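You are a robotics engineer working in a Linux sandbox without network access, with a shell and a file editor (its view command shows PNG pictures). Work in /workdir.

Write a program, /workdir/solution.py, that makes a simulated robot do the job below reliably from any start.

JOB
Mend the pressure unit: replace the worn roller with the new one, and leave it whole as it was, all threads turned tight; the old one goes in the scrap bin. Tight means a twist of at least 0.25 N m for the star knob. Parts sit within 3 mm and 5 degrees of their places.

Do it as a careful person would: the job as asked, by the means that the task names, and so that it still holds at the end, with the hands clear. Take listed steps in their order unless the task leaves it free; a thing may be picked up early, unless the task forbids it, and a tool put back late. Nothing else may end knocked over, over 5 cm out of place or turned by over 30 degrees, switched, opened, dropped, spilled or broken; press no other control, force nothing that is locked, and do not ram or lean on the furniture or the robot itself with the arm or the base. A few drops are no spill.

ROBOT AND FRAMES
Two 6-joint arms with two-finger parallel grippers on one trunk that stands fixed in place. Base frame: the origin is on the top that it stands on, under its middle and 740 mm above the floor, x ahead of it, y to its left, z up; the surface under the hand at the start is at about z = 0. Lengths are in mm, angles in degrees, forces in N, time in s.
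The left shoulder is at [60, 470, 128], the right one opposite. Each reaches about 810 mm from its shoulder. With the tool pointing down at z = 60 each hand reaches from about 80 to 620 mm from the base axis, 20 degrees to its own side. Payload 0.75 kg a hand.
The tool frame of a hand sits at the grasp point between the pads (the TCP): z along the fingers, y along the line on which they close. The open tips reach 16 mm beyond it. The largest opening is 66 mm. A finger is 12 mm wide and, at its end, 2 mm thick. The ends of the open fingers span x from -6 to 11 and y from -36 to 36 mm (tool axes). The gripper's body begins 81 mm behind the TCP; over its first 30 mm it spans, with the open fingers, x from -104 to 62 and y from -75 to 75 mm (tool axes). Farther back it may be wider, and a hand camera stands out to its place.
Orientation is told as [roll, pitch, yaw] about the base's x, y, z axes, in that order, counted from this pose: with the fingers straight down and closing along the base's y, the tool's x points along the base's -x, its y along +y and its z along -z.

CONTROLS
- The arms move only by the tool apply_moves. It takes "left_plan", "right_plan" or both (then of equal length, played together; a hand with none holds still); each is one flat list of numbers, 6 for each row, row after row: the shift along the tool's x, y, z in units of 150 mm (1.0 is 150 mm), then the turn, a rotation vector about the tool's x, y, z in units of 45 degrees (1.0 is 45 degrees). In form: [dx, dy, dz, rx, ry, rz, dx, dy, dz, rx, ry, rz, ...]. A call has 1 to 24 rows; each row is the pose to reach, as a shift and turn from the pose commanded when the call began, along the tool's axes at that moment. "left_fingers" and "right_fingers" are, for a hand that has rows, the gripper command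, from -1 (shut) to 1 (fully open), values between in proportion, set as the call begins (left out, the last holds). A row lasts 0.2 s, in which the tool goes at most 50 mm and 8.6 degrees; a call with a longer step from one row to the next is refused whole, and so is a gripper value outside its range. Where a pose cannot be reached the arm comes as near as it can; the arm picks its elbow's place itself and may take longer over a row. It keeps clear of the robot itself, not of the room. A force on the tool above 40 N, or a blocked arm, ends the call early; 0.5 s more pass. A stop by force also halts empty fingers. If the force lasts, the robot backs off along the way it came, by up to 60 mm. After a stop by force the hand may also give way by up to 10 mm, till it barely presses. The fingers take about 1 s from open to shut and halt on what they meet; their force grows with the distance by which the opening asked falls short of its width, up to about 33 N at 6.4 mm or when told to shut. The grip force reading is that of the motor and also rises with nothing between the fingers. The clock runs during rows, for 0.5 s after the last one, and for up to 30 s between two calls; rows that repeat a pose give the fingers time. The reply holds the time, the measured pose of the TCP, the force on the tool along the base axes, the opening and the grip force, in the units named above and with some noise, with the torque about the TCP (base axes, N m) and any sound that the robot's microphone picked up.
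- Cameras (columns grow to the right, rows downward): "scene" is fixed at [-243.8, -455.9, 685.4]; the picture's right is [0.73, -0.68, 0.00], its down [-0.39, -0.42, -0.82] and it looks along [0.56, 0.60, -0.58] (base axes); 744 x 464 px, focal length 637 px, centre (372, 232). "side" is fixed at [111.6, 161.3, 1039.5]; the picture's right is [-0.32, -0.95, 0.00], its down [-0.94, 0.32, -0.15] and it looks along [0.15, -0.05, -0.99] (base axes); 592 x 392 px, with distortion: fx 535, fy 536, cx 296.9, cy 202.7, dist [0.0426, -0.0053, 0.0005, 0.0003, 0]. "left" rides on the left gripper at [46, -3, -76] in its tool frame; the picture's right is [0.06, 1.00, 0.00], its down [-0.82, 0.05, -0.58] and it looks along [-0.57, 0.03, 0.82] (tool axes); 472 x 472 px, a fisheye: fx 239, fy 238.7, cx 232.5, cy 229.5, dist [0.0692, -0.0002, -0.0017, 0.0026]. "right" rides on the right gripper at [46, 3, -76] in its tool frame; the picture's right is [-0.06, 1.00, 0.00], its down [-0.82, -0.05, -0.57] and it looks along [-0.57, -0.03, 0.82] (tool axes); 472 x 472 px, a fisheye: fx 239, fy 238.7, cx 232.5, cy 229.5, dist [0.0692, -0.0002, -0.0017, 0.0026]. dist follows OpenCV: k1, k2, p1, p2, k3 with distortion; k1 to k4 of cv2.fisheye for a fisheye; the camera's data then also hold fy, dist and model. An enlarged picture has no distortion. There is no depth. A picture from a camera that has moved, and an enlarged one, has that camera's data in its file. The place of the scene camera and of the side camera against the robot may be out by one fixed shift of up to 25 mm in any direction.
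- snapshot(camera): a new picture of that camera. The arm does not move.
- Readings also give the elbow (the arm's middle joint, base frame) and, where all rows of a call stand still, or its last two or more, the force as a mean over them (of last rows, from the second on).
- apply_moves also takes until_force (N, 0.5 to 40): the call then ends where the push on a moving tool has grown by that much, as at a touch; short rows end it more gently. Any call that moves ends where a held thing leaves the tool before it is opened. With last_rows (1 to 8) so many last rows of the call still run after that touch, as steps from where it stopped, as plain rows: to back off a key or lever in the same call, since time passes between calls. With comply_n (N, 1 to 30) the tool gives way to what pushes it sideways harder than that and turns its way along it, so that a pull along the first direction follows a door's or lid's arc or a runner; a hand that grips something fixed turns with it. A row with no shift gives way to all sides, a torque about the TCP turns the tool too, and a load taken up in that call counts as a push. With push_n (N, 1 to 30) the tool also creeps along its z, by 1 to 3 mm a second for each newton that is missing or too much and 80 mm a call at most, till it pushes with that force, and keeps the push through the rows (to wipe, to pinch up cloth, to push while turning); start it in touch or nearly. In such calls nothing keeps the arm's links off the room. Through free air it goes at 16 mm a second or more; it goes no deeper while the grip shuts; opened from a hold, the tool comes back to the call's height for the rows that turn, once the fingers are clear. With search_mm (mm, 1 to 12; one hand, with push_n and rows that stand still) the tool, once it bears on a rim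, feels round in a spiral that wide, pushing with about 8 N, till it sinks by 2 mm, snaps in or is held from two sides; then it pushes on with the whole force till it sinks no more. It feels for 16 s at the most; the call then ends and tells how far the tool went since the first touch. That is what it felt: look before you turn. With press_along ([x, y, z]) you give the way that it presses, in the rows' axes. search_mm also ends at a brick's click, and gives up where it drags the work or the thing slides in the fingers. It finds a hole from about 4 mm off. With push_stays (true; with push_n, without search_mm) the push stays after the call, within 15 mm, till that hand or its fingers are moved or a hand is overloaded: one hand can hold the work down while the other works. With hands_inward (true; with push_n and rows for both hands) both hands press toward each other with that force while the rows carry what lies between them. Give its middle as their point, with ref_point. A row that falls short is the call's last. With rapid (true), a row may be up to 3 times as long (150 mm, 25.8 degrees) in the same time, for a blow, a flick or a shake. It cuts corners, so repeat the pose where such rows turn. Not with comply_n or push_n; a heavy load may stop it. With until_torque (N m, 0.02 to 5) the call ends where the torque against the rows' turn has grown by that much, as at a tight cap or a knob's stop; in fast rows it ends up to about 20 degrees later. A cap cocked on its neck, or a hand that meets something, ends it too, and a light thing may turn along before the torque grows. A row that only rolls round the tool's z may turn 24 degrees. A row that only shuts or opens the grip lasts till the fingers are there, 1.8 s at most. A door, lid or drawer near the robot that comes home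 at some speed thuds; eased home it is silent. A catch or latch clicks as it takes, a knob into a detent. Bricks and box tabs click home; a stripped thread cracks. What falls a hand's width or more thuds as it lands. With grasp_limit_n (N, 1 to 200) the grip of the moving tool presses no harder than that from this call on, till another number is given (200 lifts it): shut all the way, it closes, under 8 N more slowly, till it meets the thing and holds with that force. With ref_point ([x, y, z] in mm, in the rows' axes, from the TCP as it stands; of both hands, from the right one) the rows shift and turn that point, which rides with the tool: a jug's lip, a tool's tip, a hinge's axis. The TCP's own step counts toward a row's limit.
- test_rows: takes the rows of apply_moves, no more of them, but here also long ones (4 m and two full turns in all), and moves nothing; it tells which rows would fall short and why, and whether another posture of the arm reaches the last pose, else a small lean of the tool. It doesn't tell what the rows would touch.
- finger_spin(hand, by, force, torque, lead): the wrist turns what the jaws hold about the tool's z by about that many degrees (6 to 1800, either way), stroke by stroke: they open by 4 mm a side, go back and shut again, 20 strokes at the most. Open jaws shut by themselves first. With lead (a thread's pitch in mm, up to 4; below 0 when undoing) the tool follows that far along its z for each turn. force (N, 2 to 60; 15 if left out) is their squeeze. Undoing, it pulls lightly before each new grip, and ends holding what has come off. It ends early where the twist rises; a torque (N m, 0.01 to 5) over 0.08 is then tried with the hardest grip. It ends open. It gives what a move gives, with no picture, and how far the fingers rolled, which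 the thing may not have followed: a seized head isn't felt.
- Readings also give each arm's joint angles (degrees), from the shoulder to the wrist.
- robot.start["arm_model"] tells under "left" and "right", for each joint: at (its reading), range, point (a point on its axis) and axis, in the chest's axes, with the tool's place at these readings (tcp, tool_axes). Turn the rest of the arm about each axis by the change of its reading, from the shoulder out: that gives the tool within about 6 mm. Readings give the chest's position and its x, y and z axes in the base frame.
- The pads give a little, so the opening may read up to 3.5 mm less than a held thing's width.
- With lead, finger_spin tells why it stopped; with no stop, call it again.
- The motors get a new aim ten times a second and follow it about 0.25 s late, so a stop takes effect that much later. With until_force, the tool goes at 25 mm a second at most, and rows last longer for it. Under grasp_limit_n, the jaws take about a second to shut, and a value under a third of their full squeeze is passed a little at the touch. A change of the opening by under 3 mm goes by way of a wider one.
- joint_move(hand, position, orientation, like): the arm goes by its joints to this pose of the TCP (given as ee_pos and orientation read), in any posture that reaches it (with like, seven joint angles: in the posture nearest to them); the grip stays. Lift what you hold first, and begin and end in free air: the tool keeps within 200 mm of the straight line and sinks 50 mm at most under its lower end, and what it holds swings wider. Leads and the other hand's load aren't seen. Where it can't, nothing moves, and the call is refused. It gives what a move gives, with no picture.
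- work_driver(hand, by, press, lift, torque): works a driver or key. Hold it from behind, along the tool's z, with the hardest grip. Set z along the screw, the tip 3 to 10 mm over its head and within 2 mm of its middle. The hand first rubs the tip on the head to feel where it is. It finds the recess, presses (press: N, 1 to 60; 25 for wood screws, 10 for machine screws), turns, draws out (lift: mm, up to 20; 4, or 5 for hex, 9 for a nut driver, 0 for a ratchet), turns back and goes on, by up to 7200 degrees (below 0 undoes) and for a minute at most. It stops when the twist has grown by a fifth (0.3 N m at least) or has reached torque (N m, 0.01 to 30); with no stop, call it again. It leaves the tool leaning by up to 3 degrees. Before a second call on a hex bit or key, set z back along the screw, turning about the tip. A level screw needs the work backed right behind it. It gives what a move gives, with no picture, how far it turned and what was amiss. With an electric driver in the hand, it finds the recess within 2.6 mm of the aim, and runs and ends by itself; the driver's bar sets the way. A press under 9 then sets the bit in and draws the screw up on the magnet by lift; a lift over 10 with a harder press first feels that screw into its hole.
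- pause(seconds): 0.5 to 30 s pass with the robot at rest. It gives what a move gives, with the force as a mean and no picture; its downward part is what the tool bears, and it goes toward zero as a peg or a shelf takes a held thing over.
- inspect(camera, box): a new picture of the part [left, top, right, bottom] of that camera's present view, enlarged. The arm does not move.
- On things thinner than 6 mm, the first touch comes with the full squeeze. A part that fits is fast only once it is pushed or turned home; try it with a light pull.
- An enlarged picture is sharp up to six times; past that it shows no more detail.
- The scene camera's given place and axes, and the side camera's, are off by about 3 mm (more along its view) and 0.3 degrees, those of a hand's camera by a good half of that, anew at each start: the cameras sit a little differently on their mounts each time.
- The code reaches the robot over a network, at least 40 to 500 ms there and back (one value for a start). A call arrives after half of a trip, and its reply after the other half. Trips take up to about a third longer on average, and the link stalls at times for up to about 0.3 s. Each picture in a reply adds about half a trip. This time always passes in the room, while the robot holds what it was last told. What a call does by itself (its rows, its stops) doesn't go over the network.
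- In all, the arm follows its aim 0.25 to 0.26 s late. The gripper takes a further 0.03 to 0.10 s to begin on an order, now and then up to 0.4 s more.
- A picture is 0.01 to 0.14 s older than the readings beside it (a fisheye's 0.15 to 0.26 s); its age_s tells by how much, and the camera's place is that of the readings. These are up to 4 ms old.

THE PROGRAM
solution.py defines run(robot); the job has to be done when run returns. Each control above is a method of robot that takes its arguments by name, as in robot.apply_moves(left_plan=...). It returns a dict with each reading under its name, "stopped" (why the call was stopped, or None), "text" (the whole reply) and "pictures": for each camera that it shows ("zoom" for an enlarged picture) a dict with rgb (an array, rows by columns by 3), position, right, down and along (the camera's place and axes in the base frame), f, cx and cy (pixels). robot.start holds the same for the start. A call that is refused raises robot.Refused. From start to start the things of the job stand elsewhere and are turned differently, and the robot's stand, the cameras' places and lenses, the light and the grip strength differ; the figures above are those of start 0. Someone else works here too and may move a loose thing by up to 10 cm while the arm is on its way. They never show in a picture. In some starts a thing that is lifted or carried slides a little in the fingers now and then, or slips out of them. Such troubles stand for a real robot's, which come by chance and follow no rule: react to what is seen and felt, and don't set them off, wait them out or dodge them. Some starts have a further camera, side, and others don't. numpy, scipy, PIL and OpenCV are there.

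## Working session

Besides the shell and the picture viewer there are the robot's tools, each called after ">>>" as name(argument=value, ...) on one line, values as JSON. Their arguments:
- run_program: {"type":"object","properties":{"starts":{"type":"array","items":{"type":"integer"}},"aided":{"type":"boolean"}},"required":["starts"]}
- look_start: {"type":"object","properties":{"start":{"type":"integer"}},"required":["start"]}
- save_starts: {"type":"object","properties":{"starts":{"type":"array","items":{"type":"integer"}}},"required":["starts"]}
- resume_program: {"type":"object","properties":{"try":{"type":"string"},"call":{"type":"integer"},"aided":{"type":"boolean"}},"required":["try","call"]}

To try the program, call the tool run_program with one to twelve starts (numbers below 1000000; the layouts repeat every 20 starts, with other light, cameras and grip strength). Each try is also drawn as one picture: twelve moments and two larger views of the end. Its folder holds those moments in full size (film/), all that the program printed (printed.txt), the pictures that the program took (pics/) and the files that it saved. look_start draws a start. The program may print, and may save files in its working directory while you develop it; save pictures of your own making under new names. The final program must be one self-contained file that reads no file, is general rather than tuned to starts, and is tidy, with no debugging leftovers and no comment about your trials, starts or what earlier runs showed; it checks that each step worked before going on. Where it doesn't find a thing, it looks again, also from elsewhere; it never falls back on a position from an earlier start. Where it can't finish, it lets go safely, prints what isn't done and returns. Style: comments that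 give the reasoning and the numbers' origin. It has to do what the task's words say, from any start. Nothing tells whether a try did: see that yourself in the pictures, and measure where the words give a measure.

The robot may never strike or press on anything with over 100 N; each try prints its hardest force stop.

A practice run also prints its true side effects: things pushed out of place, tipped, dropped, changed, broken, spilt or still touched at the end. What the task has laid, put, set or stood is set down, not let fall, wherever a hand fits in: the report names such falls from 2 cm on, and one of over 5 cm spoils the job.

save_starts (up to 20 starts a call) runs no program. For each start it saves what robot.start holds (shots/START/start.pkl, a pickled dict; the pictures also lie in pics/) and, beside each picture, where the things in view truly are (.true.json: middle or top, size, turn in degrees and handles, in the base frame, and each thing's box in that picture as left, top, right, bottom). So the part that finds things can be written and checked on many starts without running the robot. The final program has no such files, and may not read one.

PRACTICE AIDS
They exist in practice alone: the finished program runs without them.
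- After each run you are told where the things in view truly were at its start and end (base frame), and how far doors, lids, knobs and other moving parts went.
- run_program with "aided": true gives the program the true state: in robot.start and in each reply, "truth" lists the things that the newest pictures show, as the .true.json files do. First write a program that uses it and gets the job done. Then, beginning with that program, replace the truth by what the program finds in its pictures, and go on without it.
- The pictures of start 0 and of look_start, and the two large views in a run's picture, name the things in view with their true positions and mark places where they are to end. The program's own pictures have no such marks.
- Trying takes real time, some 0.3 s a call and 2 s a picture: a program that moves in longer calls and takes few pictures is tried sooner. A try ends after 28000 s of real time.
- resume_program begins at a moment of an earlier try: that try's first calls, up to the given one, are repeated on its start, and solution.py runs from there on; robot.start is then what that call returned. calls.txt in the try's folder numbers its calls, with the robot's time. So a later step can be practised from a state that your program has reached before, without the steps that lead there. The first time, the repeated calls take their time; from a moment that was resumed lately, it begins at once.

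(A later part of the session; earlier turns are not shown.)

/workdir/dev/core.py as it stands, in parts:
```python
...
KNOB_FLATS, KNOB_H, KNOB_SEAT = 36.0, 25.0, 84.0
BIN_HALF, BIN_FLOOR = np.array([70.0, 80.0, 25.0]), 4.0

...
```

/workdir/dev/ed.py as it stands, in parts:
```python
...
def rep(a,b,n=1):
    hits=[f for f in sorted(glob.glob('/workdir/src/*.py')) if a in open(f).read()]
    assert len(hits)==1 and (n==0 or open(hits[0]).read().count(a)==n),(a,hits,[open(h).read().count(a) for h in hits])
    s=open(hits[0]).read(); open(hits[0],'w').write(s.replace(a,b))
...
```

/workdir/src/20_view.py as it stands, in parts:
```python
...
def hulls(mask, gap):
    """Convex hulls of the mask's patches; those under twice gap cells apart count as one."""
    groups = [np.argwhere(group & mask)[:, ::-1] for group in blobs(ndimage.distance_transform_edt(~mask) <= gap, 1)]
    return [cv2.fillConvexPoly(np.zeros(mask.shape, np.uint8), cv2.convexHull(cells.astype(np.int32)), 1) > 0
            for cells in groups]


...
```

```bash
cd /workdir && sed -n 1,300p src/40_job.py
```

```text
# ---------------------------------------------------------------- finding, taking and laying down

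# Points on the open hand: fingertips, the fingers' backs, their slides, the camera and the body.
HAND = np.array([[x, side * y, z, 1] for side in (-1, 1) for xs, ys, z in (
    ((-2, 9), (36,), 16), ((-6, 13), (44,), -5), ((-10, 17), (53,), -25), ((-17, 22), (45, 75), -50),
    ((35, 70), (0, 20), -65), ((-104, -60, -20, 20, 62), (0, 40, 75), -81)) for x in xs for y in ys])


class Bench:
    """Both arms, the table and the loose things on it."""

    def __init__(self, robot):
        self.robot = robot
        self.arms = [Arm(robot, side) for side in ("left", "right")]
        self.survey, self.table = Survey(self.arms), Table()
        self.parts = self.knob, self.plate, self.worn, self.new, self.bin = make_parts()
        self.busy = set(self.arms)

    def nearest_arm(self, point):
        return min(self.arms, key=lambda arm: norm(point[:2] - arm.shoulder[:2]))

    def heights(self, *without):
        """The table's heights, but for the given parts."""
        shapes = {part: carry(part.pose, part.rings) for part in self.parts if part.pose is not None}
        unit = [carry(self.survey.unit, block(np.array(half)))
                for half in ((*BASE_HALF, BASE_TOP + 6), (PIN_X + ROLLER_R, ROLLER_R, STUD_TOP))]
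        held = [arm.part for arm in self.arms]
        return self.table.heights(unit + [shapes[part] for part in shapes if part not in (*without, *held)],
                                  [shapes[part] for part in without if part not in held])

    def choose(self, arm, poses, costs, heights):
        """Of many tool poses the cheapest that is in reach and keeps the hand clear: (cost, pose)."""
        points = (poses @ HAND.T).transpose(0, 2, 1)
        depth = ndimage.maximum_filter(heights, 3)[self.table.cells(points)] + 1 - points[..., 2]
        stretch = np.maximum(arm.stretch(poses), arm.stretch(raised(poses, 70)))
        costs = costs + 2 * np.clip(depth, 0, 15).sum(1) + np.maximum(stretch - REACH + 40, 0)
        for i in [i for i in np.argsort(costs) if stretch[i] < REACH][:60]:
            if arm.posture(poses[i]) is not None:
                return costs[i], poses[i]
        return np.inf, None

    def withdraw(self, arm):
        """Take a hand up and to its own side, where the other one doesn't come."""
        if arm.tool[2, 3] < 150:
            arm.move(self.within_reach(arm, raised(arm.tool, 160 - arm.tool[2, 3])))
        arm.move(pose([260, 0.75 * arm.shoulder[1], 230], DOWN))
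        self.busy.discard(arm)

    @staticmethod
    def within_reach(arm, T):
        while arm.stretch(T) > REACH:
            T = pose(5 * unit_vector((arm.shoulder - T[:3, 3]) * [1, 1, 0])) @ T
        return T

    def travel(self, arm, goal):
        """Up, across and down to a pose, with the load or the tips 15 mm above all that is on the way."""
        for other in self.busy - {arm}:
            self.withdraw(other)
        self.busy.add(arm)
        load = carry(arm.held, arm.part.rings) if arm.part else HAND[HAND[:, 2] > 0, :3]
        way = np.linspace(arm.tool[:3, 3], goal[:3, 3], 40)
        tallest = ndimage.maximum_filter(self.heights(), 29)[self.table.cells(way)].max()
        floor = min(tallest, KNOB_SEAT + KNOB_H) + 15
        lifts = [floor - carry(T, load)[..., 2].min() for T in (arm.tool, goal)]
        for T, lift in zip((arm.tool, goal), lifts):
            if lift > 3 and norm(step_to(arm.tool, goal)[[0, 1, 3, 4, 5]]) > 25:
                arm.move(self.within_reach(arm, raised(T, lift)))
        arm.move(goal)

    def look(self, arm):
        view = arm.look()
        if view.camera[2, 3] > 200:
            self.table.add(view)
        return view

    def hover(self, arm, point, spin, distance=210):
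        """Aim the tool at a point of the table, leaning toward the shoulder as far as the reach asks."""
        for lean in range(0, 45, 5):
            T = (upright(point, 0, arm.bearing(point)) @ turned(y=-lean) @ turned(z=spin)
                 @ pose([20, 0, distance], DOWN))
            if arm.stretch(T) < REACH - 15:
                break
        self.travel(arm, self.within_reach(arm, T))

    def spot(self, part, view):
        """Bring the part's pose up to date from a view; False if the view doesn't show it."""
        T, share = part.fit(view, part.pose, ON_TABLE) if part.pose is not None else (None, 0)
        if share < GOOD_FIT:
            others = [each for each in (self.knob, self.worn, self.new) if each is not part and each.pose is not None]
            T = part.search(view, sum(each.cover(view, each.pose) for each in others))
        if T is not None:
            part.pose = T if part.pose is None else part.twin_near(T, part.pose)
        return T is not None

    def find(self, part):
        """Look where the part was last, then over the rest of the table, then from another side."""
        places = [np.array([x, y]) for y in (-100, 100, -300, 300) for x in (380, 200)]
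        if part.pose is not None:
            last = np.clip(part.pose[:2, 3], [180, -400], [420, 400])
            places = [last] + sorted(places, key=lambda place: norm(place - last))
        for spin, place in itertools.product((0, 110, -110), places):
            arm = self.nearest_arm(place)
            self.hover(arm, place, spin)
            if self.spot(part, self.look(arm)):
                return
        raise Stuck(f"the {part.name} is nowhere to be seen")

    def plan_grip(self, arm, part, most_tilt):
        """The best tool pose on a part as it lies, tilted about the closing line if need be."""
        tilts = np.arange(-most_tilt, most_tilt + 1, 15)
        tilted = np.array([pose(PADS) @ turned(y=tilt) @ pose(-PADS) for tilt in tilts])
        poses = ((part.pose @ part.twins @ part.grip)[:, None] @ tilted).reshape(-1, 4, 4)
        tilts = np.tile(tilts, len(part.twins))
        facing = poses[:, :3, 0] @ arm.tool[:3, 0]
        costs = (tilts ** 2 + lean_of(poses) ** 2) / 40 + 300 * np.abs(poses[:, 2, 1]) - 10 * facing
        if part is self.plate:      # its ends are alike, but if it can it goes back the way round that it was
            costs += 40 * (poses[:, :3, 0] @ part.pose[:3, 0] < 0)
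        usable = poses[:, 2, 2] < -0.55
        return self.choose(arm, poses[usable], costs[usable], self.heights(part))

    def take(self, arm, part, grip):
        """Close the fingers on a part, looking from 60 mm away and again with them around it."""
        self.travel(arm, raised(grip @ pose([0, 0, -30]), 30))
        for within in (None, (1, 1, 1, 1.5, 1.5, 2)):
            before, view = part.pose, self.look(arm)
            if not self.spot(part, view):
                raise Retry(f"the {part.name} is gone", part)
            if norm(step_to(before, part.pose)) > 25:
                raise Retry(f"the {part.name} has moved", part)
            grip = part.pose @ inv(before) @ grip
            if within is None:
                arm.move(grip @ pose([0, 0, -40]))
                arm.move(grip @ pose([0, 0, -3]), pace=10)
            else:
                arm.settle(grip, within=within)
        self.close(arm, part)

    def close(self, arm, part):
        arm.fingers(0)
        if not arm.holds(part):
            raise Retry(f"the fingers have missed the {part.name}", part)
        arm.part, arm.held = part, inv(arm.tool) @ part.pose
        arm.held[1, 3] = 0      # closing centres it

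    def let_go(self, arm, back=45):
        if arm.part:
            arm.part.pose = arm.tool @ arm.held
        arm.part = None
        arm.relax()
        arm.fingers(OPEN_GAP)
        if back:
            arm.move(arm.tool @ pose([0, 0, -back]), pace=12)

    def check_held(self, arm):
        """Measure how the part sits in the fingers, where it may have slid or swung. Gives the view."""
        part, view = arm.part, self.look(arm)
        pads = arm.tool @ pose(PADS)
        fits = []
        for slide, swing in itertools.product((0, 7, 14), (0, -20, 20)):
            guess = raised(pads @ turned(y=swing) @ pose(-PADS) @ arm.held, -slide)
            fits.append(part.fit(view, guess, IN_HAND, pads))
            if fits[-1][1] > SURE_FIT:
                break
        T, share = max(fits, key=lambda fit: fit[1])
        if share > GOOD_FIT:
            arm.held = inv(arm.tool) @ T
        part.pose = arm.tool @ arm.held
        view.clear *= 1 - part.cover(view, part.pose)
        return view

    def set_down(self, arm, place):
        """Lower the held part onto the surface at its pose place, by feel, and let go."""
        self.travel(arm, raised(place, 20) @ inv(arm.held))
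        self.check_held(arm)
        arm.move(raised(place, 6) @ inv(arm.held), pace=8)
        arm.push(raised(place, -10) @ inv(arm.held), 2, 6)
        self.let_go(arm)

    def park(self, arm, taker):
        """Stand the held part on a free piece of the table that the taker reaches well."""
        part = arm.part
        for _ in range(5):
            heights = self.heights()
            room = ndimage.distance_transform_edt(heights == 0) * Table.CELL
            away = self.table.distance(taker.shoulder)
            costs = (3 * np.maximum(part.radius + 35 - room, 0) + 0.15 * self.table.distance(arm.tool[:3, 3])
                     + np.maximum(np.abs(away - 370) - 80, 0))
            # An upright hand reaches 535 mm, a tilted one 670; at x under 130 the trunk is in the arms' way.
            good = (room > part.radius + 12) & (away < (535 if taker is arm else 670)) & (self.table.grid[..., 0] > 130)
            spots, costs = self.table.grid[::3, ::3][good[::3, ::3]], costs[::3, ::3][good[::3, ::3]]
            turns = np.array([turned(z=yaw) @ part.rests[0] @ inv(arm.held) for yaw in range(0, 360, 20)])
            poses = np.repeat(turns[None], len(spots), 0)
            poses[..., :3, 3] += spots[:, None]
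            costs = costs[:, None] - 10 * turns[:, :3, 0] @ arm.tool[:3, 0]
            T = self.choose(arm, poses.reshape(-1, 4, 4), costs.ravel(), heights)[1]
            if T is None:
                break
            # Things may have been moved since the spot was seen: look past the load at it.
            place = T @ arm.held
            self.travel(arm, self.within_reach(arm, raised(T, 110) @ pose([-40, 0, 0])))
            view = self.check_held(arm)
            bare, seen = view.flat(Table.bare(view), self.table.grid)
            taken = seen & (bare < 0.5) & (self.table.distance(place[:3, 3]) < part.radius + 15)
            if taken.sum() < 12:
                return self.set_down(arm, place)
            self.table.seen[taken] = ROLLER_H
        raise Stuck(f"there is no room to lay the {part.name} down")

    def fetch(self, arm, part, most_tilt=0):
        """Get a part from the table into this hand. Out of reach or tipped over, it is stood anew first."""
        if arm.part:
            return
        for other in [each for each in self.arms if each.part]:
            self.park(other, arm)
        detour = 100        # what a handover counts against a grip of this hand's own, more each time
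        for _ in range(5):
            grip = self.plan_grip(arm, part, most_tilt)[1] if lean_of(part.pose) < 20 else None
            hand = arm
            if grip is None:
                plans = {each: self.plan_grip(each, part, 45) for each in self.arms}
                hand = min(plans, key=lambda each: plans[each][0] + detour * (each is not arm))
                detour *= 1 if hand is arm else 3
                if plans[hand][1] is None:
                    break
            self.take(hand, part, plans[hand][1] if grip is None else grip)
            hand.move(raised(hand.tool, 30), pace=10)
            self.check_held(hand)
            if grip is not None:
                return
            self.park(hand, arm)
        raise Stuck(f"the {part.name} lies where no hand can take it")


# ---------------------------------------------------------------- the job

class Job(Bench):

    def __init__(self, robot):
        super().__init__(robot)
        self.fitter = None          # the arm that works on the unit
        self.lost = []              # what has to be found anew before the work goes on
        self.running = [0.1]        # twists read while the knob ran free, beginning with a usual one
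        roller = pose([PIN_X, 0, ROLLER_SEAT + ROLLER_H / 2])
        self.seats = {self.knob: pose([0, 0, KNOB_SEAT + KNOB_H / 2]), self.worn: roller, self.new: roller,
                      self.plate: pose([0, 0, PLATE_SEAT + PLATE_HALF[2]])}
        # How far a part has to rise from its seat to leave its pin or the stud.
        self.depths = {self.knob: STUD_TOP - KNOB_SEAT, self.plate: STUD_TOP - PLATE_SEAT,
                       self.worn: PIN_TOP - ROLLER_SEAT, self.new: PIN_TOP - ROLLER_SEAT}

    def seat(self, part):
        return self.survey.unit @ self.seats[part]

    def off_seat(self, part):
        """How far the part is beside and above its seat, and how far it is turned from it."""
        step = step_to(self.seat(part), part.twin_near(part.pose, self.seat(part)))
        return norm(step[:2]), step[2], norm(step[3:] if part is self.plate else step[3:5])

    def on_unit(self, part):
        beside, above, _ = self.off_seat(part)
        return beside < 12 and above > -8

    def find_unit(self, places, guesses=()):
        """Look for the unit at these places, then elsewhere and from other sides."""
        for spin, place in itertools.product((0, 110), places + [np.array([300, y]) for y in (100, -100, 300, -300)]):
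            arm = self.fitter or self.nearest_arm(place)
            self.hover(arm, place, spin - arm.bearing(place))
            view = self.check_held(arm) if arm.part else arm.look()
            if self.survey.find_unit(arm, view, [*guesses] or guess_units(view)):
                self.fitter = arm
                return
        raise Stuck("the unit is nowhere to be seen")

    def survey_table(self):
        """Calibrate both hands on the unit, and make sure that all is there before taking it apart."""
        guesses = []
        for arm in self.arms:
            picture = self.robot.start["pictures"][arm.side]
            arm.mount = fit_mount(picture, arm.read, arm.gap)[0]
            view = View(picture, arm.tool, arm.mount, arm.gap)
            arm.table_colour = table_colour(view)
            guesses += [guess[:3, 3] for guess in guess_units(view)]
            arm.reset_aim()
        self.find_unit(guesses)
        for arm in sorted(self.arms, key=lambda arm: arm is not self.fitter):
            for spin in (-50, 110) if arm is self.fitter else (-60, 60):
                self.hover(arm, self.survey.place, spin)
                view = arm.look()
                if self.survey.lock(arm, view):
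                    self.table.add(view)
        for part in self.knob, self.plate, self.worn:
            part.pose = self.seat(part)
        self.find(self.bin)
        self.find(self.new)

    def see_unit(self, view, needed=True):
        """Bring the unit's place and the arm's error up to date from a view over the unit."""
        arm = self.fitter
        pins = arm.part is not self.plate and self.on_unit(self.plate)      # they stand out on the blue plate only
        if not any(self.survey.update(arm, view, pins, reach, least, loose=least > 1)
                   for reach, least in ((7, 2), (16, 2), (5, 1))) and needed:
```

```bash
cd /workdir && sed -n 300,600p src/40_job.py
```

```text
                   for reach, least in ((7, 2), (16, 2), (5, 1))) and needed:
            raise Retry("the unit is not where it was", self.survey)
        if arm.part:
            arm.part.pose = arm.tool @ arm.held

    def work_pose(self, part):
        """The tool's pose on a seated part: the camera over the roller's end, where it sees two bolts."""
        for yaw in (0, -20, 20) if part in (self.worn, self.new) else (0, 180):
            T = self.seat(part) @ turned(z=yaw) @ part.grip
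            if self.fitter.posture(raised(T, 70)) is not None:
                return T
        raise Stuck("the unit is out of reach")

    def inspect(self, part):
        """Look at a part from just above its seat. False if it is not there, at any height on its pin."""
        self.travel(self.fitter, raised(self.work_pose(part), 50))
        view = self.look(self.fitter)
        self.see_unit(view)
        fits = []
        for rise in np.arange(0, self.depths[part] + 1, 6):
            fits += [part.fit(view, raised(self.seat(part), rise) @ turned(z=yaw), ON_PIN)
                     for yaw in ((0, 20, 40) if part is self.knob else (0,))]
            T, share = max(fits, key=lambda fit: fit[1])
            if share > SURE_FIT:
                break
        if share > GOOD_FIT:
            part.pose = T
        return share > GOOD_FIT

    def check_seated(self, part):
        seen = self.inspect(part)
        beside, above, askew = self.off_seat(part)
        if not seen or beside > 2.5 or above > 2 or askew > 4:
            raise Retry(f"the {part.name} does not sit", part)

    def lift_off(self, part):
        """Draw the plate or a roller straight up off its pins."""
        arm = self.fitter
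        if not self.inspect(part):
            raise Retry(f"the {part.name} is not in its place", part)
        grip = raised(self.work_pose(part), self.off_seat(part)[1])
        arm.move(raised(grip, 38))
        arm.settle(grip, within=(0.8, 0.8, 1, 1, 1, 1))
        self.close(arm, part)
        if arm.push(raised(self.work_pose(part), self.depths[part] + 8), 5, 14):
            raise Retry(f"the {part.name} jams on its pin")
        self.check_held(arm)
        # If it has slid in the fingers, it may still be on the pin.
        arm.push(raised(arm.tool, max(self.depths[part] + 8 - self.off_seat(part)[1], 0.1)), 5, 14)

    def align(self, part):
        """Hold the part 4 mm over its pin. Gives its seated pose, turned as it is held."""
        arm, depth = self.fitter, self.depths[part]
        # The first look is from a little aside, where the load leaves at least one bolt in view.
        self.travel(arm, raised(self.work_pose(part) @ pose([25, 14, 0]) @ inv(part.grip), depth + 22) @ inv(self.as_held(part)))
        mouth = raised(pose(), -part.rests[0][2, 3])
        for attempt in range(4):
            self.see_unit(self.check_held(arm), needed=not attempt)
            seat = self.work_pose(part) @ inv(part.grip)
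            goal, point = raised(seat, depth + 4) @ mouth, self.as_held(part) @ mouth
            if not attempt:
                arm.move(raised(goal, 14) @ inv(point), pace=10)
            elif norm(step_to(arm.tool @ point, goal)[:2]) < 0.8:
                break
            arm.settle(goal, point, within=(0.6, 0.6, 1.5, 0.8, 0.8, 0.6 if part is self.plate else 3))
        return seat

    def as_held(self, part):
        self.fitter.held = part.twin_near(self.fitter.held, inv(part.grip))
        return self.fitter.held

    def put_on(self, part):
        """Slide the plate or the new roller down over its pins, and see that it sits."""
        arm = self.fitter
        if arm.part or not self.on_unit(part):
            self.fetch(arm, part)
        elif self.off_seat(part)[1] > 2:
            self.lift_off(part)
        else:
            return self.check_seated(part)
        for _ in range(5):
            seat = self.align(part)
            arm.push(raised(seat, -5) @ inv(arm.held), 3, 9)
            self.see_unit(self.check_held(arm), needed=False)
            if self.off_seat(part)[1] < 2:
                break
            arm.push(raised(seat, self.depths[part] + 8) @ inv(arm.held), 5, 14)
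        self.let_go(arm)
        self.check_seated(part)

    def grip_knob(self, wrist):
        """Close on the knob on its stud, with the last joint within 30 degrees of the given angle."""
        arm, knob = self.fitter, self.knob
        angle = wrist - arm.q[5]
        angle += wrap(yaw_of(knob.pose) - yaw_of(arm.tool) - angle, 60)
        yaw = yaw_of(arm.tool) + angle
        arm.roll(angle)
        T, share = knob.fit(self.look(arm), upright(knob.pose[:2, 3], knob.pose[2, 3], yaw), np.array([4, 4, 2, 1, 1, 10.0]))
        if share < GOOD_FIT:
            raise Retry("the star knob is not on its stud", knob)
        knob.pose = upright(T[:2, 3], T[2, 3], yaw_of(T))
        arm.settle(knob.pose @ knob.grip, within=(0.7, 0.7, 1.5, 1, 1, 3))
        self.close(arm, knob)

    def turn_knob(self, wrist):
        """Turn the last joint to this angle, following the thread up or down."""
        angle = wrist - self.fitter.q[5]
        self.fitter.roll(angle, PITCH * angle / 360)
        if angle < 0:
            self.running.append(self.fitter.twist)

    def reach_knob(self):
        """Bring the open fingers round the knob on its stud."""
        if not self.inspect(self.knob):
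            raise Retry("the star knob is not on its stud", self.knob)
        self.fitter.move(raised(self.fitter.tool, -25))
        self.fitter.move(raised(self.fitter.tool, 10), pace=4)

    def undo_knob(self):
        arm = self.fitter
        self.reach_knob()
        for _ in range(10):
            self.grip_knob(30 - WRIST_END)
            self.turn_knob(WRIST_END)
            if not arm.push(raised(arm.tool, 14), 2, 9):
                self.check_held(arm)
                return
            self.let_go(arm, back=0)
        raise Retry("the star knob does not come off")

    def take_off(self, part, taker):
        """Take a part off the unit and lay it down where the taker reaches it."""
        if not self.fitter.part and self.on_unit(part):
            self.undo_knob() if part is self.knob else self.lift_off(part)
        if self.fitter.part:
            self.park(self.fitter, taker)

    def take_off_knob(self):
        self.take_off(self.knob, self.fitter)

    def take_off_plate(self):
        self.take_off(self.plate, self.fitter)

    def in_bin(self, part):
        return (np.abs(carry(inv(self.bin.pose), part.pose[:3, 3])) < BIN_HALF + [-15, -15, 0]).all()

    def scrap_roller(self):
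        arm = self.nearest_arm(self.bin.pose[:3, 3])
        self.take_off(self.worn, arm)
        if not arm.part:
            self.find(self.bin)
            if self.in_bin(self.worn):
                return
        self.fetch(arm, self.worn, 30)
        for _ in range(3):
            before = self.bin.pose
            poses = upright(before[:2, 3], BIN_FLOOR + ROLLER_H / 2) @ self.worn.twins @ inv(arm.held)
            poses = poses[poses[:, 2, 2] < 0]
            T = self.choose(arm, poses, -10 * poses[:, :3, 0] @ arm.tool[:3, 0], self.heights(self.bin))[1]
            if T is None:
                raise Stuck("the scrap bin is out of reach")
            self.travel(arm, self.within_reach(arm, raised(T, 130) @ pose([-40, 0, 0])))
            if self.spot(self.bin, self.check_held(arm)) and norm(self.bin.pose[:2, 3] - before[:2, 3]) < 8:
                break
        self.set_down(arm, T @ arm.held)
        arm.move(raised(arm.tool, 40))
        if not self.spot(self.worn, self.look(arm)) or not self.in_bin(self.worn):
            raise Retry("the worn roller is not in the bin", self.worn)

    def fit_roller(self):
        self.put_on(self.new)

    def fit_plate(self):
        self.put_on(self.plate)

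    def start_knob(self):
        """Set the knob on the stud and turn it until a light pull no longer lifts it."""
        arm = self.fitter
        self.fetch(arm, self.knob)
        for _ in range(4):
            arm.push(raised(self.align(self.knob), -3) @ inv(arm.held), 1.5, 4)
            self.turn_knob(-WRIST_END)
            if arm.push(raised(arm.tool, 8), 2, 9):
                return self.let_go(arm, back=0)
        raise Retry("the star knob's thread does not catch")

    def tighten(self):
        """Turn the knob on in steps, as far as the wrist goes. True once it is tight.

        On its seat the twist grows by 0.02 N m a degree. What the wrist reads while the knob
        runs free is taken for friction.
        """
        arm, twist = self.fitter, 0.0
        arm.roll(-5, -PITCH / 2)
        while twist < TIGHT and arm.q[5] > 10 - WRIST_END:
            arm.send([arm.aim @ turned(z=12 if twist < 0.1 else 3)] * 2)
            twist = arm.twist - np.median(self.running)
            if twist < 0.1:
                self.running.append(arm.twist)
        return twist >= TIGHT

    def fit_knob(self):
        arm = self.fitter
        if arm.part or not self.on_unit(self.knob):
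            self.start_knob()
        else:
            self.reach_knob()
        for _ in range(10):
            self.grip_knob(WRIST_END - 30)
            if self.off_seat(self.knob)[1] > 2:     # a stroke takes it 1 mm down
                self.turn_knob(-WRIST_END)
            elif self.tighten():
                self.let_go(arm)
                return self.check_seated(self.knob)
            self.let_go(arm, back=0)
        raise Retry("the star knob does not get tight")

    def recover(self):
        """After a slip or a knock: get the hand clear, and find what it has lost."""
        for arm in list(self.busy):
            part = arm.part
            if part and arm.holds(part):
                arm.relax()
                if not self.on_unit(part):
                    arm.move(raised(arm.tool, 30), pace=10)
                    continue
            self.lost += [part] if part else []
            self.let_go(arm)
            arm.reset_aim()
        while self.lost:
            self.find_unit_again() if self.lost[-1] is self.survey else self.find_again(self.lost[-1])
            self.lost.pop()

    def find_unit_again(self):
        """Try the bolts' pattern up to 10 cm round the unit's last place; what sat on it has gone along."""
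        before, riders = self.survey.unit, [part for part in self.seats if self.on_unit(part)]
        shifts = sorted(itertools.product(range(-100, 101, 20), repeat=2), key=norm)
        self.find_unit([before[:3, 3]], [before @ upright(shift, 0) for shift in shifts])
        for part in riders:
            part.pose = self.survey.unit @ inv(before) @ part.pose

    def find_again(self, part):
        if self.off_seat(part)[0] > 30 or not self.inspect(part):
            part.pose = upright(part.pose[:2, 3], 0, yaw_of(part.pose)) @ part.rests[0]
            self.find(part)

    def steps(self):
        return [(self.survey_table, "finding the parts"), (self.take_off_knob, "taking the star knob off"),
                (self.take_off_plate, "taking the bridge plate off"), (self.scrap_roller, "scrapping the worn roller"),
                (self.fit_roller, "fitting the new roller"), (self.fit_plate, "fitting the bridge plate"),
                (self.fit_knob, "fitting and tightening the star knob")]

    def attempt(self, step):
        for tries in range(8):
            try:
                if tries:
                    self.recover()
                return step()
            except Retry as trouble:
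                print(f"Trying again: {trouble.args[0]}.")
                self.lost += trouble.args[1:]
        raise Stuck("it went wrong eight times")

    def leave(self):
        """Lay down what a hand still holds, and take both hands away."""
        for arm in list(self.busy):
            with contextlib.suppress(Stuck, Retry, self.robot.Refused):
                if arm.part and not self.on_unit(arm.part):
                    self.park(arm, arm)
            with contextlib.suppress(Retry, self.robot.Refused):
                if arm.part:
                    arm.push(raised(arm.tool, -arm.tool[2, 3]), 3, 8)
                if arm.gap < OPEN_GAP - 3:
                    self.let_go(arm)
                self.withdraw(arm)


def run(robot):
    job = Job(robot)
    to_do = job.steps()
    try:
        while to_do:
            job.attempt(to_do[0][0])
            to_do.pop(0)
        print("The unit is mended, and the worn roller is in the scrap bin.")
    except (Stuck, robot.Refused) as reason:
        print(f"Stopped, as {reason}. Not done: {', '.join(name for _, name in to_do)}.")
    finally:
        job.leave()
```

```bash
cd /workdir && cat dev/hooks.py dev/mk.py dev/ed.py dev/ts.py dev/lg.py; ls runs | tail -20
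```

```text
# ======== DEV HOOKS
import pickle as _pk, time as _time, traceback as _tb, base64 as _b64, zlib as _zl
np.set_printoptions(precision=1,suppress=True,linewidth=220,floatmode='fixed')
_log=open('log.txt','w'); _views=open('views.pkl','wb'); _S={'n':0,'v':0,'job':None,'truth':{},'t':0,'d':0}
def LOG(*a): print(*a,file=_log,flush=True)
def rpy(T): return Rotation.from_matrix(T[:3,:3]@DOWN).as_euler('xyz',degrees=True)
def PS(T): return 'None' if T is None else f'{T[:3,3]} z{np.degrees(T[:3,2])} yaw {yaw_of(T):.1f}'
class Spy:
    def __init__(s,r): s.r=r; s.start=r.start; s.Refused=r.Refused
    def __getattr__(s,n):
        def f(**k):
            _S['n']+=1; _S['call']=n+' '+str({a:(len(b)//6 if a.endswith('plan') else np.round(b,2).tolist() if not isinstance(b,str) else b) for a,b in k.items() if a not in('like','hand')}).replace("'",'').replace('left_','').replace('right_','')
            r=getattr(s.r,n)(**k)
            for t in r.get('truth',[]):
                if 'centre' in t:
                    v=(t['centre'],t['yaw'],t['tilt'])
                    if _S['truth'].get(t['name'],v)!=v: LOG('      TRUTH',t['name'],*v)
                    _S['truth'][t['name']]=v
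            return r
        return f
_take=Arm.take
def take(s,r):
    _take(s,r); k=s.side; _S['t']=r['time_s']
    extra=[l for l in r['text'].split('\n') if not l.startswith(('left_','right_','time_s','chest','left joints','right joints'))]
    LOG(f"#{_S['n']} {r['time_s']} {k[0]} {_S.get('call','').replace('apply_moves ','')} -> {s.tool[:3,3]} {rpy(s.tool)} F{np.array(s.force)} Tz {s.twist} gap {s.gap}",*extra)
    if r.get('stopped') or any('ound' in l or 'hear' in l for l in extra): LOG('!!',_S['n'],*extra)
    return r
Arm.take=take
_look=Arm.look
def look(s):
    v=_look(s); _S['v']+=1; v.n=_S['v']-1; LOG(f"#{_S['n']} view {v.n}")
    _pk.dump(dict(side=s.side,pic=v.picture,tool=v.tool,mount=v.mount,gap=v.gap,table=s.table_colour,truth=dict(_S['truth']),call=_S['n'],unit=_S['job'].survey.unit,poses={p.name:p.pose for p in _S['job'].parts}),_views); _views.flush()
    return v
Arm.look=look
_up=Survey.update
def up(s,arm,view,*a,**k):
    b=inv(s.unit)@arm.tool; _S['spots']=''; r=_up(s,arm,view,*a,**k); LOG('  . update v',view.n,r,_S['spots'],step_to(b,inv(s.unit)@arm.tool),'unit',s.place,'in unit',(inv(s.unit)@arm.tool)[:3,3])
    _pk.dump(dict(fix=view.n,tool=view.tool,unit=s.unit),_views); _views.flush()
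    return r
Survey.update=up
_fs=find_spot
def find_spot(*a):
    r=_fs(*a); _S['spots']+='-' if r is None else 'x'; return r
_fit=Part.fit
def fit(s,view,guess,*a,**k):
    T,sh=_fit(s,view,guess,*a,**k); LOG(f'  . fit v {view.n} {s.name} {sh:.2f}',step_to(guess,T),PS(T),'in hand',(inv(view.tool)@T)[:3,3],'true',_S['truth'].get(s.name,''))
    _pk.dump(dict(fit=view.n,name=s.name,guess=guess,T=T,share=sh,a=a,k=k),_views)
    return T,sh
Part.fit=fit
def _wrap(C,n):
    f=getattr(C,n)
    def g(s,*a,**k):
        d=lambda x: getattr(x,'name',None) or getattr(x,'side',None) or (f'{x[:3,3]}' if getattr(x,'shape',0)==(4,4) else 'view' if isinstance(x,View) else ' '.join(map(d,x)) if isinstance(x,tuple) else f'{x:.2f}' if isinstance(x,float) else getattr(x,'__name__',None) or str(x))
        LOG('>'*(_S['d']+1),n,*map(d,a),f"#{_S['n']} t{_S['t']}"); _S['d']+=1
        try:
            r=f(s,*a,**k)
            if r is not None and not isinstance(r,View): LOG('<'*_S['d'],n,d(r))
            return r
        except (Retry,Stuck) as e:
            if not hasattr(e,'told'): e.told=1; LOG('!!',_S['n'],n,repr(e))
            raise
        finally: _S['d']-=1
    setattr(C,n,g)
for C in (Bench,Job):
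    for n,f in list(vars(C).items()):
        if callable(f) and not isinstance(f,staticmethod) and n not in ('__init__','nearest_arm','heights','look','seat','off_seat','on_unit','work_pose','as_held','steps','see_unit','check_held','spot','travel','choose','in_bin'): _wrap(C,n)
for n in ('push','settle'): _wrap(Arm,n)
def _state(job):
    P=list(job.parts)
    return dict(n=_S['n'],arms=[{**{k:getattr(a,k) for k in ('error','aim','mount','table_colour','held','drag')},'L':{k and P.index(k):v for k,v in a.leads.items()},'part':P.index(a.part) if a.part else None} for a in job.arms],
        survey=dict(place=job.survey.place,cov=job.survey.cov,seen_from=job.survey.seen_from),seen=job.table.seen.astype(np.int16),poses=[p.pose for p in P],busy=[a in job.busy for a in job.arms],fitter=job.arms.index(job.fitter) if job.fitter else None)
def CHECK(name): _pk.dump(_state(_S['job']),open(f'state_{name}.pkl','wb')); LOG('CHECK',name,_S['n'],_S['t'])
def RESTORE(job,blob):
    st=_pk.loads(_zl.decompress(_b64.b64decode(blob))); _S['n']=st['n']
    for a,d in zip(job.arms,st['arms']): l=d.pop('lead',None); vars(a).update(d); a.leads={None:l} if l is not None else {None if k is None else job.parts[k]:v for k,v in d['L'].items()}; a.part=None if d['part'] is None else job.parts[d['part']]
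    vars(job.survey).update(st['survey']); job.table.seen=st['seen'].astype(float); job.fitter=job.arms[st['fitter']]
    for p,T in zip(job.parts,st['poses']): p.pose=T
    job.busy={a for a,b in zip(job.arms,st['busy']) if b}
_RESUME=None
_ji=Job.__init__
def ji(s,robot):
    _S['job']=s; _ji(s,robot)
    if _RESUME: RESTORE(s,_RESUME[1])
Job.__init__=ji
_steps=Job.steps
def steps(s):
    out=[]
    for i,st in enumerate(_steps(s)):
        if _RESUME and i<_RESUME[0]: continue
        def mk(i,f):
            def g():
                if i not in _S: _S[i]=1; CHECK(i)
                return f()
            return g
        out.append(tuple(mk(i,x) if callable(x) else x for x in st) if isinstance(st,tuple) else mk(i,st))
    return out
Job.steps=steps
_run=run
def run(robot):
    try: _run(Spy(robot))
    except Exception: LOG('!! CRASH',_tb.format_exc()); print(_tb.format_exc()[-300:])
    CHECK('end'); print('calls',_S['n'],'t',_S['t'],'cpu',round(_time.process_time()))
"""mk.py [run checkpoint [extra.py]]: dev solution"""
import sys,glob,zlib,base64,pickle
core=''.join(open(f).read() for f in sorted(glob.glob('/workdir/src/*.py'))); open('/workdir/dev/core.py','w').write(core)
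s=core+open('/workdir/dev/hooks.py').read()
if len(sys.argv)>2:
    b=open(f'/workdir/runs/{sys.argv[1]}/state_{sys.argv[2]}.pkl','rb').read(); print('resume at call',pickle.loads(b)['n'])
    s+=f"\n_RESUME=({sys.argv[2] if sys.argv[2].isdigit() else 99},{base64.b64encode(zlib.compress(b))!r})\n"
if len(sys.argv) in (2,4): s+=open(sys.argv[-1]).read()
open('/workdir/solution.py','w').write(s); compile(s,'s','exec')
import glob
def rep(a,b,n=1):
    hits=[f for f in sorted(glob.glob('/workdir/src/*.py')) if a in open(f).read()]
    assert len(hits)==1 and (n==0 or open(hits[0]).read().count(a)==n),(a,hits,[open(h).read().count(a) for h in hits])
    s=open(hits[0]).read(); open(hits[0],'w').write(s.replace(a,b))
def between(a,b,new):
    hits=[f for f in sorted(glob.glob('/workdir/src/*.py')) if a in open(f).read()]; assert len(hits)==1,(a,hits)
    s=open(hits[0]).read(); assert s.count(a)==1,a; i=s.index(a); j=s.index(b,i+len(a)) if b else len(s); open(hits[0],'w').write(s[:i]+new+s[j:])
"""ts.py runglob stride [names]: search replay"""
from vf import *
import glob, collections
from multiprocessing import Pool
def work(r):
    run=r.split('/')[-1]; V=load(run); out=[]
    for i,d in list(enumerate(V))[::int(sys.argv[2])]:
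        if d['gap']<60: continue
        v=mk(d); TP={n:upright(t[0],t[0][2],t[1]) for n,t in d['truth'].items() if n in parts}
        for n,T in TP.items():
            if len(sys.argv)>3 and n.split()[0] not in sys.argv[3:]: continue
            p=parts[n]
            if T[2,3]>30: continue
            vis=p.outline(v,T)[2] if norm(T[:2,3]-v.camera[:2,3])<300 else 0
            if vis<.5 and i%3: continue
            others=sum(parts[o].cover(v,d['poses'][o]) for o in ('star knob','worn roller','new roller') if o!=n and d['poses'][o] is not None)
            F=p.search(v,others); dist=norm(T[:3,3]-v.camera[:3,3]); steep=(v.camera[2,3]-T[2,3])/dist
            if F is None: k='miss' if vis>.9 and steep>.6 else None
            elif norm(F[:2,3]-T[:2,3])>25: k='FALSE'
            elif lean_of(F)>20 or (n=='star knob' and F[2,2]<0): k='POSE'
            else: k='ok'
            if k: out.append((n,k,f'{run}:{i}'))
    return out
R=sum(Pool(2).map(work,sorted(glob.glob('/workdir/runs/'+sys.argv[1]))),[])
G=collections.defaultdict(list)
for n,k,w in R: G[n,k].append(w.replace('_start','/'))
for k in sorted(G): print(k,len(G[k]),'' if k[1]=='ok' else ' '.join(G[k][:14]))
"""lg.py run [depth] [from to]: log digest"""
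import sys,re,glob
for f in sorted(glob.glob(f'/workdir/runs/{sys.argv[1]}/log.txt')):
    print('=====',f.split('/')[-2]); mode=sys.argv[2] if len(sys.argv)>2 else '!'; a,b=map(int,sys.argv[3:5]) if len(sys.argv)>3 else (0,9999); n=0
    for l in open(f):
        m=re.match(r'#(\d+)',l)
        if m: n=int(m[1])
        if not a<=n<=b: continue
        l=re.sub(r' +',' ',l.rstrip()).replace('[ ','[').replace('.0,',',').replace('.0]',']'); d=len(re.match(r'[<>]*',l)[0]); D=int((re.findall(r'\d',mode) or [0])[0])
        if l.startswith('!!') or 'Error' in l or 'Refused:' in l or 0<d<=D or 'c' in mode and l.startswith('#') and ' view ' not in l or 'f' in mode and l.startswith(' . fit') or 'u' in mode and l.startswith(' . up') or 't' in mode and 'TRUTH' in l or 'k' in mode and 'TRUTH star' in l or 'x' in mode and l.startswith('X'): print(l[:220])
012_start0
013_start0
013_start16
013_start18
013_start2
014_start21
014_start23
014_start24
014_start25
014_start26
014_start32
014_start35
014_start38
015_start21
015_start23
015_start24
015_start26
015_start32
015_start35
016_start25
```

```bash
cd /workdir/dev && cat > /tmp/p1.py <<'EOF'
from ed import *
rep('''            for cells in groups]
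''','''            for cells in groups if len(cells)]
''')
rep('np.array([70.0, 80.0, 25.0])','np.array([68.5, 76.5, 25.0])')
EOF
python3 - < /tmp/p1.py && cd .. && python3 dev/mk.py && time OMP_NUM_THREADS=1 timeout 560 python3 dev/ts.py '01[45]*' 2
```

```text
('bridge plate', 'FALSE') 1 014/25:40
('bridge plate', 'ok') 37 
('new roller', 'POSE') 1 014/35:62
('new roller', 'ok') 111 
('scrap bin', 'ok') 66 
('star knob', 'POSE') 15 014/21:20 014/35:42 014/35:62 014/35:88 014/38:66 015/21:22 015/26:36 015/32:20 015/32:30 015/32:32 015/32:40 015/32:78 015/35:36 015/35:48
('star knob', 'ok') 28 
('worn roller', 'FALSE') 1 014/38:36
('worn roller', 'miss') 9 014/23:34 014/35:42 014/35:62 014/38:34 015/21:38 015/23:32 015/26:50 015/35:62 015/35:64
('worn roller', 'ok') 31 
real	1m15.097s
user	1m52.221s
sys	0m1.275s
```

```bash
cd /workdir && cat dev/vf.py dev/vs.py; ls runs/016_start25 runs/016_start25/film; ls dev
```

```text
"""vf.py run:view ... [z]: views with the fits drawn"""
import sys; sys.path.insert(0,'/workdir/dev')
from core import *
from lv import *
np.set_printoptions(precision=1,suppress=True,linewidth=200,floatmode='fixed')
parts={p.name:p for p in make_parts()}; _c={}
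def get(run):
    if run not in _c: _c[run]=load(run)
    return _c[run]
def mk(d): return View(d['pic'],d['tool'],d['mount'],d['gap'],d['table'])
def draw(d,zoom,size=472):
    v=mk(d); M=np.array([[size/472,0,0],[0,size/472,0]]); px=[]
    if d.get('fits'):
        f=max(d['fits'],key=lambda f:f['share']); p=parts[f['name']]; v.tool=f.get('tool',v.tool); px=v.pixels(carry(f['T'],p.outline(v,f['T'])[0]))
        if zoom and len(px): c=(px.max(0)+px.min(0))/2; k=size/(np.ptp(px,axis=0).max()+40); M=np.array([[k,0,size/2-k*c[0]],[0,k,size/2-k*c[1]]])
    im=cv2.warpAffine(255*(v.rgb/255)**.75,M,(size,size),flags=cv2.INTER_CUBIC).clip(0,255).astype(np.uint8)
    for p in px: cv2.circle(im,tuple((M@np.r_[p,1]).round().astype(int).tolist()),1,(0,255,0),-1)
    return im
if __name__=='__main__':
    A=[a for a in sys.argv[1:] if a!='z']; ims=[]; lab=[]
    for a in A:
        run,ii=a.split(':')
        for i in ii.split(','): ims.append(draw(get(run)[int(i)],'z' in sys.argv)); lab.append(run.split('start')[1]+':'+i)
    sheet(ims,min(4,len(ims)),'a',lab)
"""vs.py name run/start:view ...: search shown"""
from vf import *
ims=[];lab=[]
for a in sys.argv[1:]:
    if ':' not in a: p=[q for n,q in parts.items() if n.startswith(a)][0]; continue
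    run,i=a.replace('/','_start').split(':'); d=get(run)[int(i)]; v=mk(d)
    others=sum(parts[o].cover(v,d['poses'][o]) for o in ('star knob','worn roller','new roller') if o!=p.name and d['poses'][o] is not None)
    log=[]; f0=Part.fit
    def fit(s,*a,**k):
        T,sh=f0(s,*a,**k); log.append(f'({T[0,3]:.0f},{T[1,3]:.0f},{T[2,3]:.0f}|{np.degrees(np.arccos(np.clip(T[2,2],-1,1))):.0f}){sh:.2f}'); return T,sh
    Part.fit=fit; F=p.search(v,others); Part.fit=f0
    im=v.rgb.copy(); im[...,2]+=150*p.colour(v)*v.clear; im=im.clip(0,255).astype(np.uint8)
    if F is not None:
        for q in v.pixels(carry(F,p.outline(v,F)[0])): cv2.circle(im,tuple(q.round().astype(int).tolist()),1,(0,255,0),-1)
    print(a,p.name,d['truth'].get(p.name),*log); ims.append(im[:400]); lab.append(a)
sheet(ims,min(4,len(ims)),'a',lab,.85)
runs/016_start25:
calls.txt
film
film.png
log.txt
pics
printed.txt
solution.py
state_end.pkl
views.pkl

runs/016_start25/film:
00_0s.png
01_27s.png
02_53s.png
03_82s.png
04_111s.png
05_143s.png
06_181s.png
07_226s.png
08_280s.png
09_348s.png
10_432s.png
11_518s.png
a1.py
a2.py
a3.py
a4.py
a5.py
base.py
cam.py
core.py
d2.pkl
e1.py
e2.py
e3.py
ed.py
hooks.py
kin.py
lg.py
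lv.py
mk.py
sheet.py
t1.py
t10.py
t2.py
t3.py
t4.py
t5.py
t6.py
t7.py
t8.py
t9.py
tr.py
ts.py
vb.py
vf.py
vm.py
vs.py
x1.py
```

```bash
cd /workdir && python3 dev/vs.py bridge 014/25:40 new 014/35:62 worn 014/38:36 014/23:34 014/35:42 014/38:34 015/21:38 015/23:32 015/26:50 015/35:62 star 014/21:20 015/32:30
```

```text
014/25:40 bridge plate ([330.0, 358.0, 5.0], -100.0, 0) (339,388,4|0)0.73
014/35:62 new roller ([39.0, -115.0, 28.0], -65.0, 90) (33,-114,22|0)0.47 (38,-113,29|90)0.94
014/38:36 worn roller ([301.0, -77.0, 27.0], -93.0, 0) (380,-117,22|0)0.20 (371,-117,29|90)0.68
014/23:34 worn roller ([399.0, -156.0, 27.0], -95.0, 0)
014/35:42 worn roller ([353.0, -131.0, 27.0], -127.0, 0)
014/38:34 worn roller ([301.0, -77.0, 27.0], -93.0, 0)
015/21:38 worn roller ([316.0, -145.0, 27.0], -101.0, 0)
015/23:32 worn roller ([399.0, -155.0, 27.0], -71.0, 0)
015/26:50 worn roller ([164.0, -192.0, 27.0], -57.0, 0)
015/35:62 worn roller ([355.0, -131.0, 27.0], -98.0, 0)
014/21:20 star knob ([161.0, 143.0, 13.0], -162.0, 0) (166,144,13|0)0.40 (163,139,15|50)0.74 (171,142,19|90)0.60 (158,148,13|180)0.81 (115,389,12|0)0.33 (110,385,15|50)0.28 (132,399,18|90)0.16 (109,398,13|180)0.20
015/32:30 star knob ([170.0, 183.0, 13.0], -119.0, 0) (173,176,12|0)0.42 (172,178,15|50)0.57 (174,173,18|90)0.74 (175,186,12|180)0.96 (120,-26,12|0)0.34 (122,-25,16|50)0.35 (121,-26,18|90)0.38 (119,-27,13|180)0.36
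```

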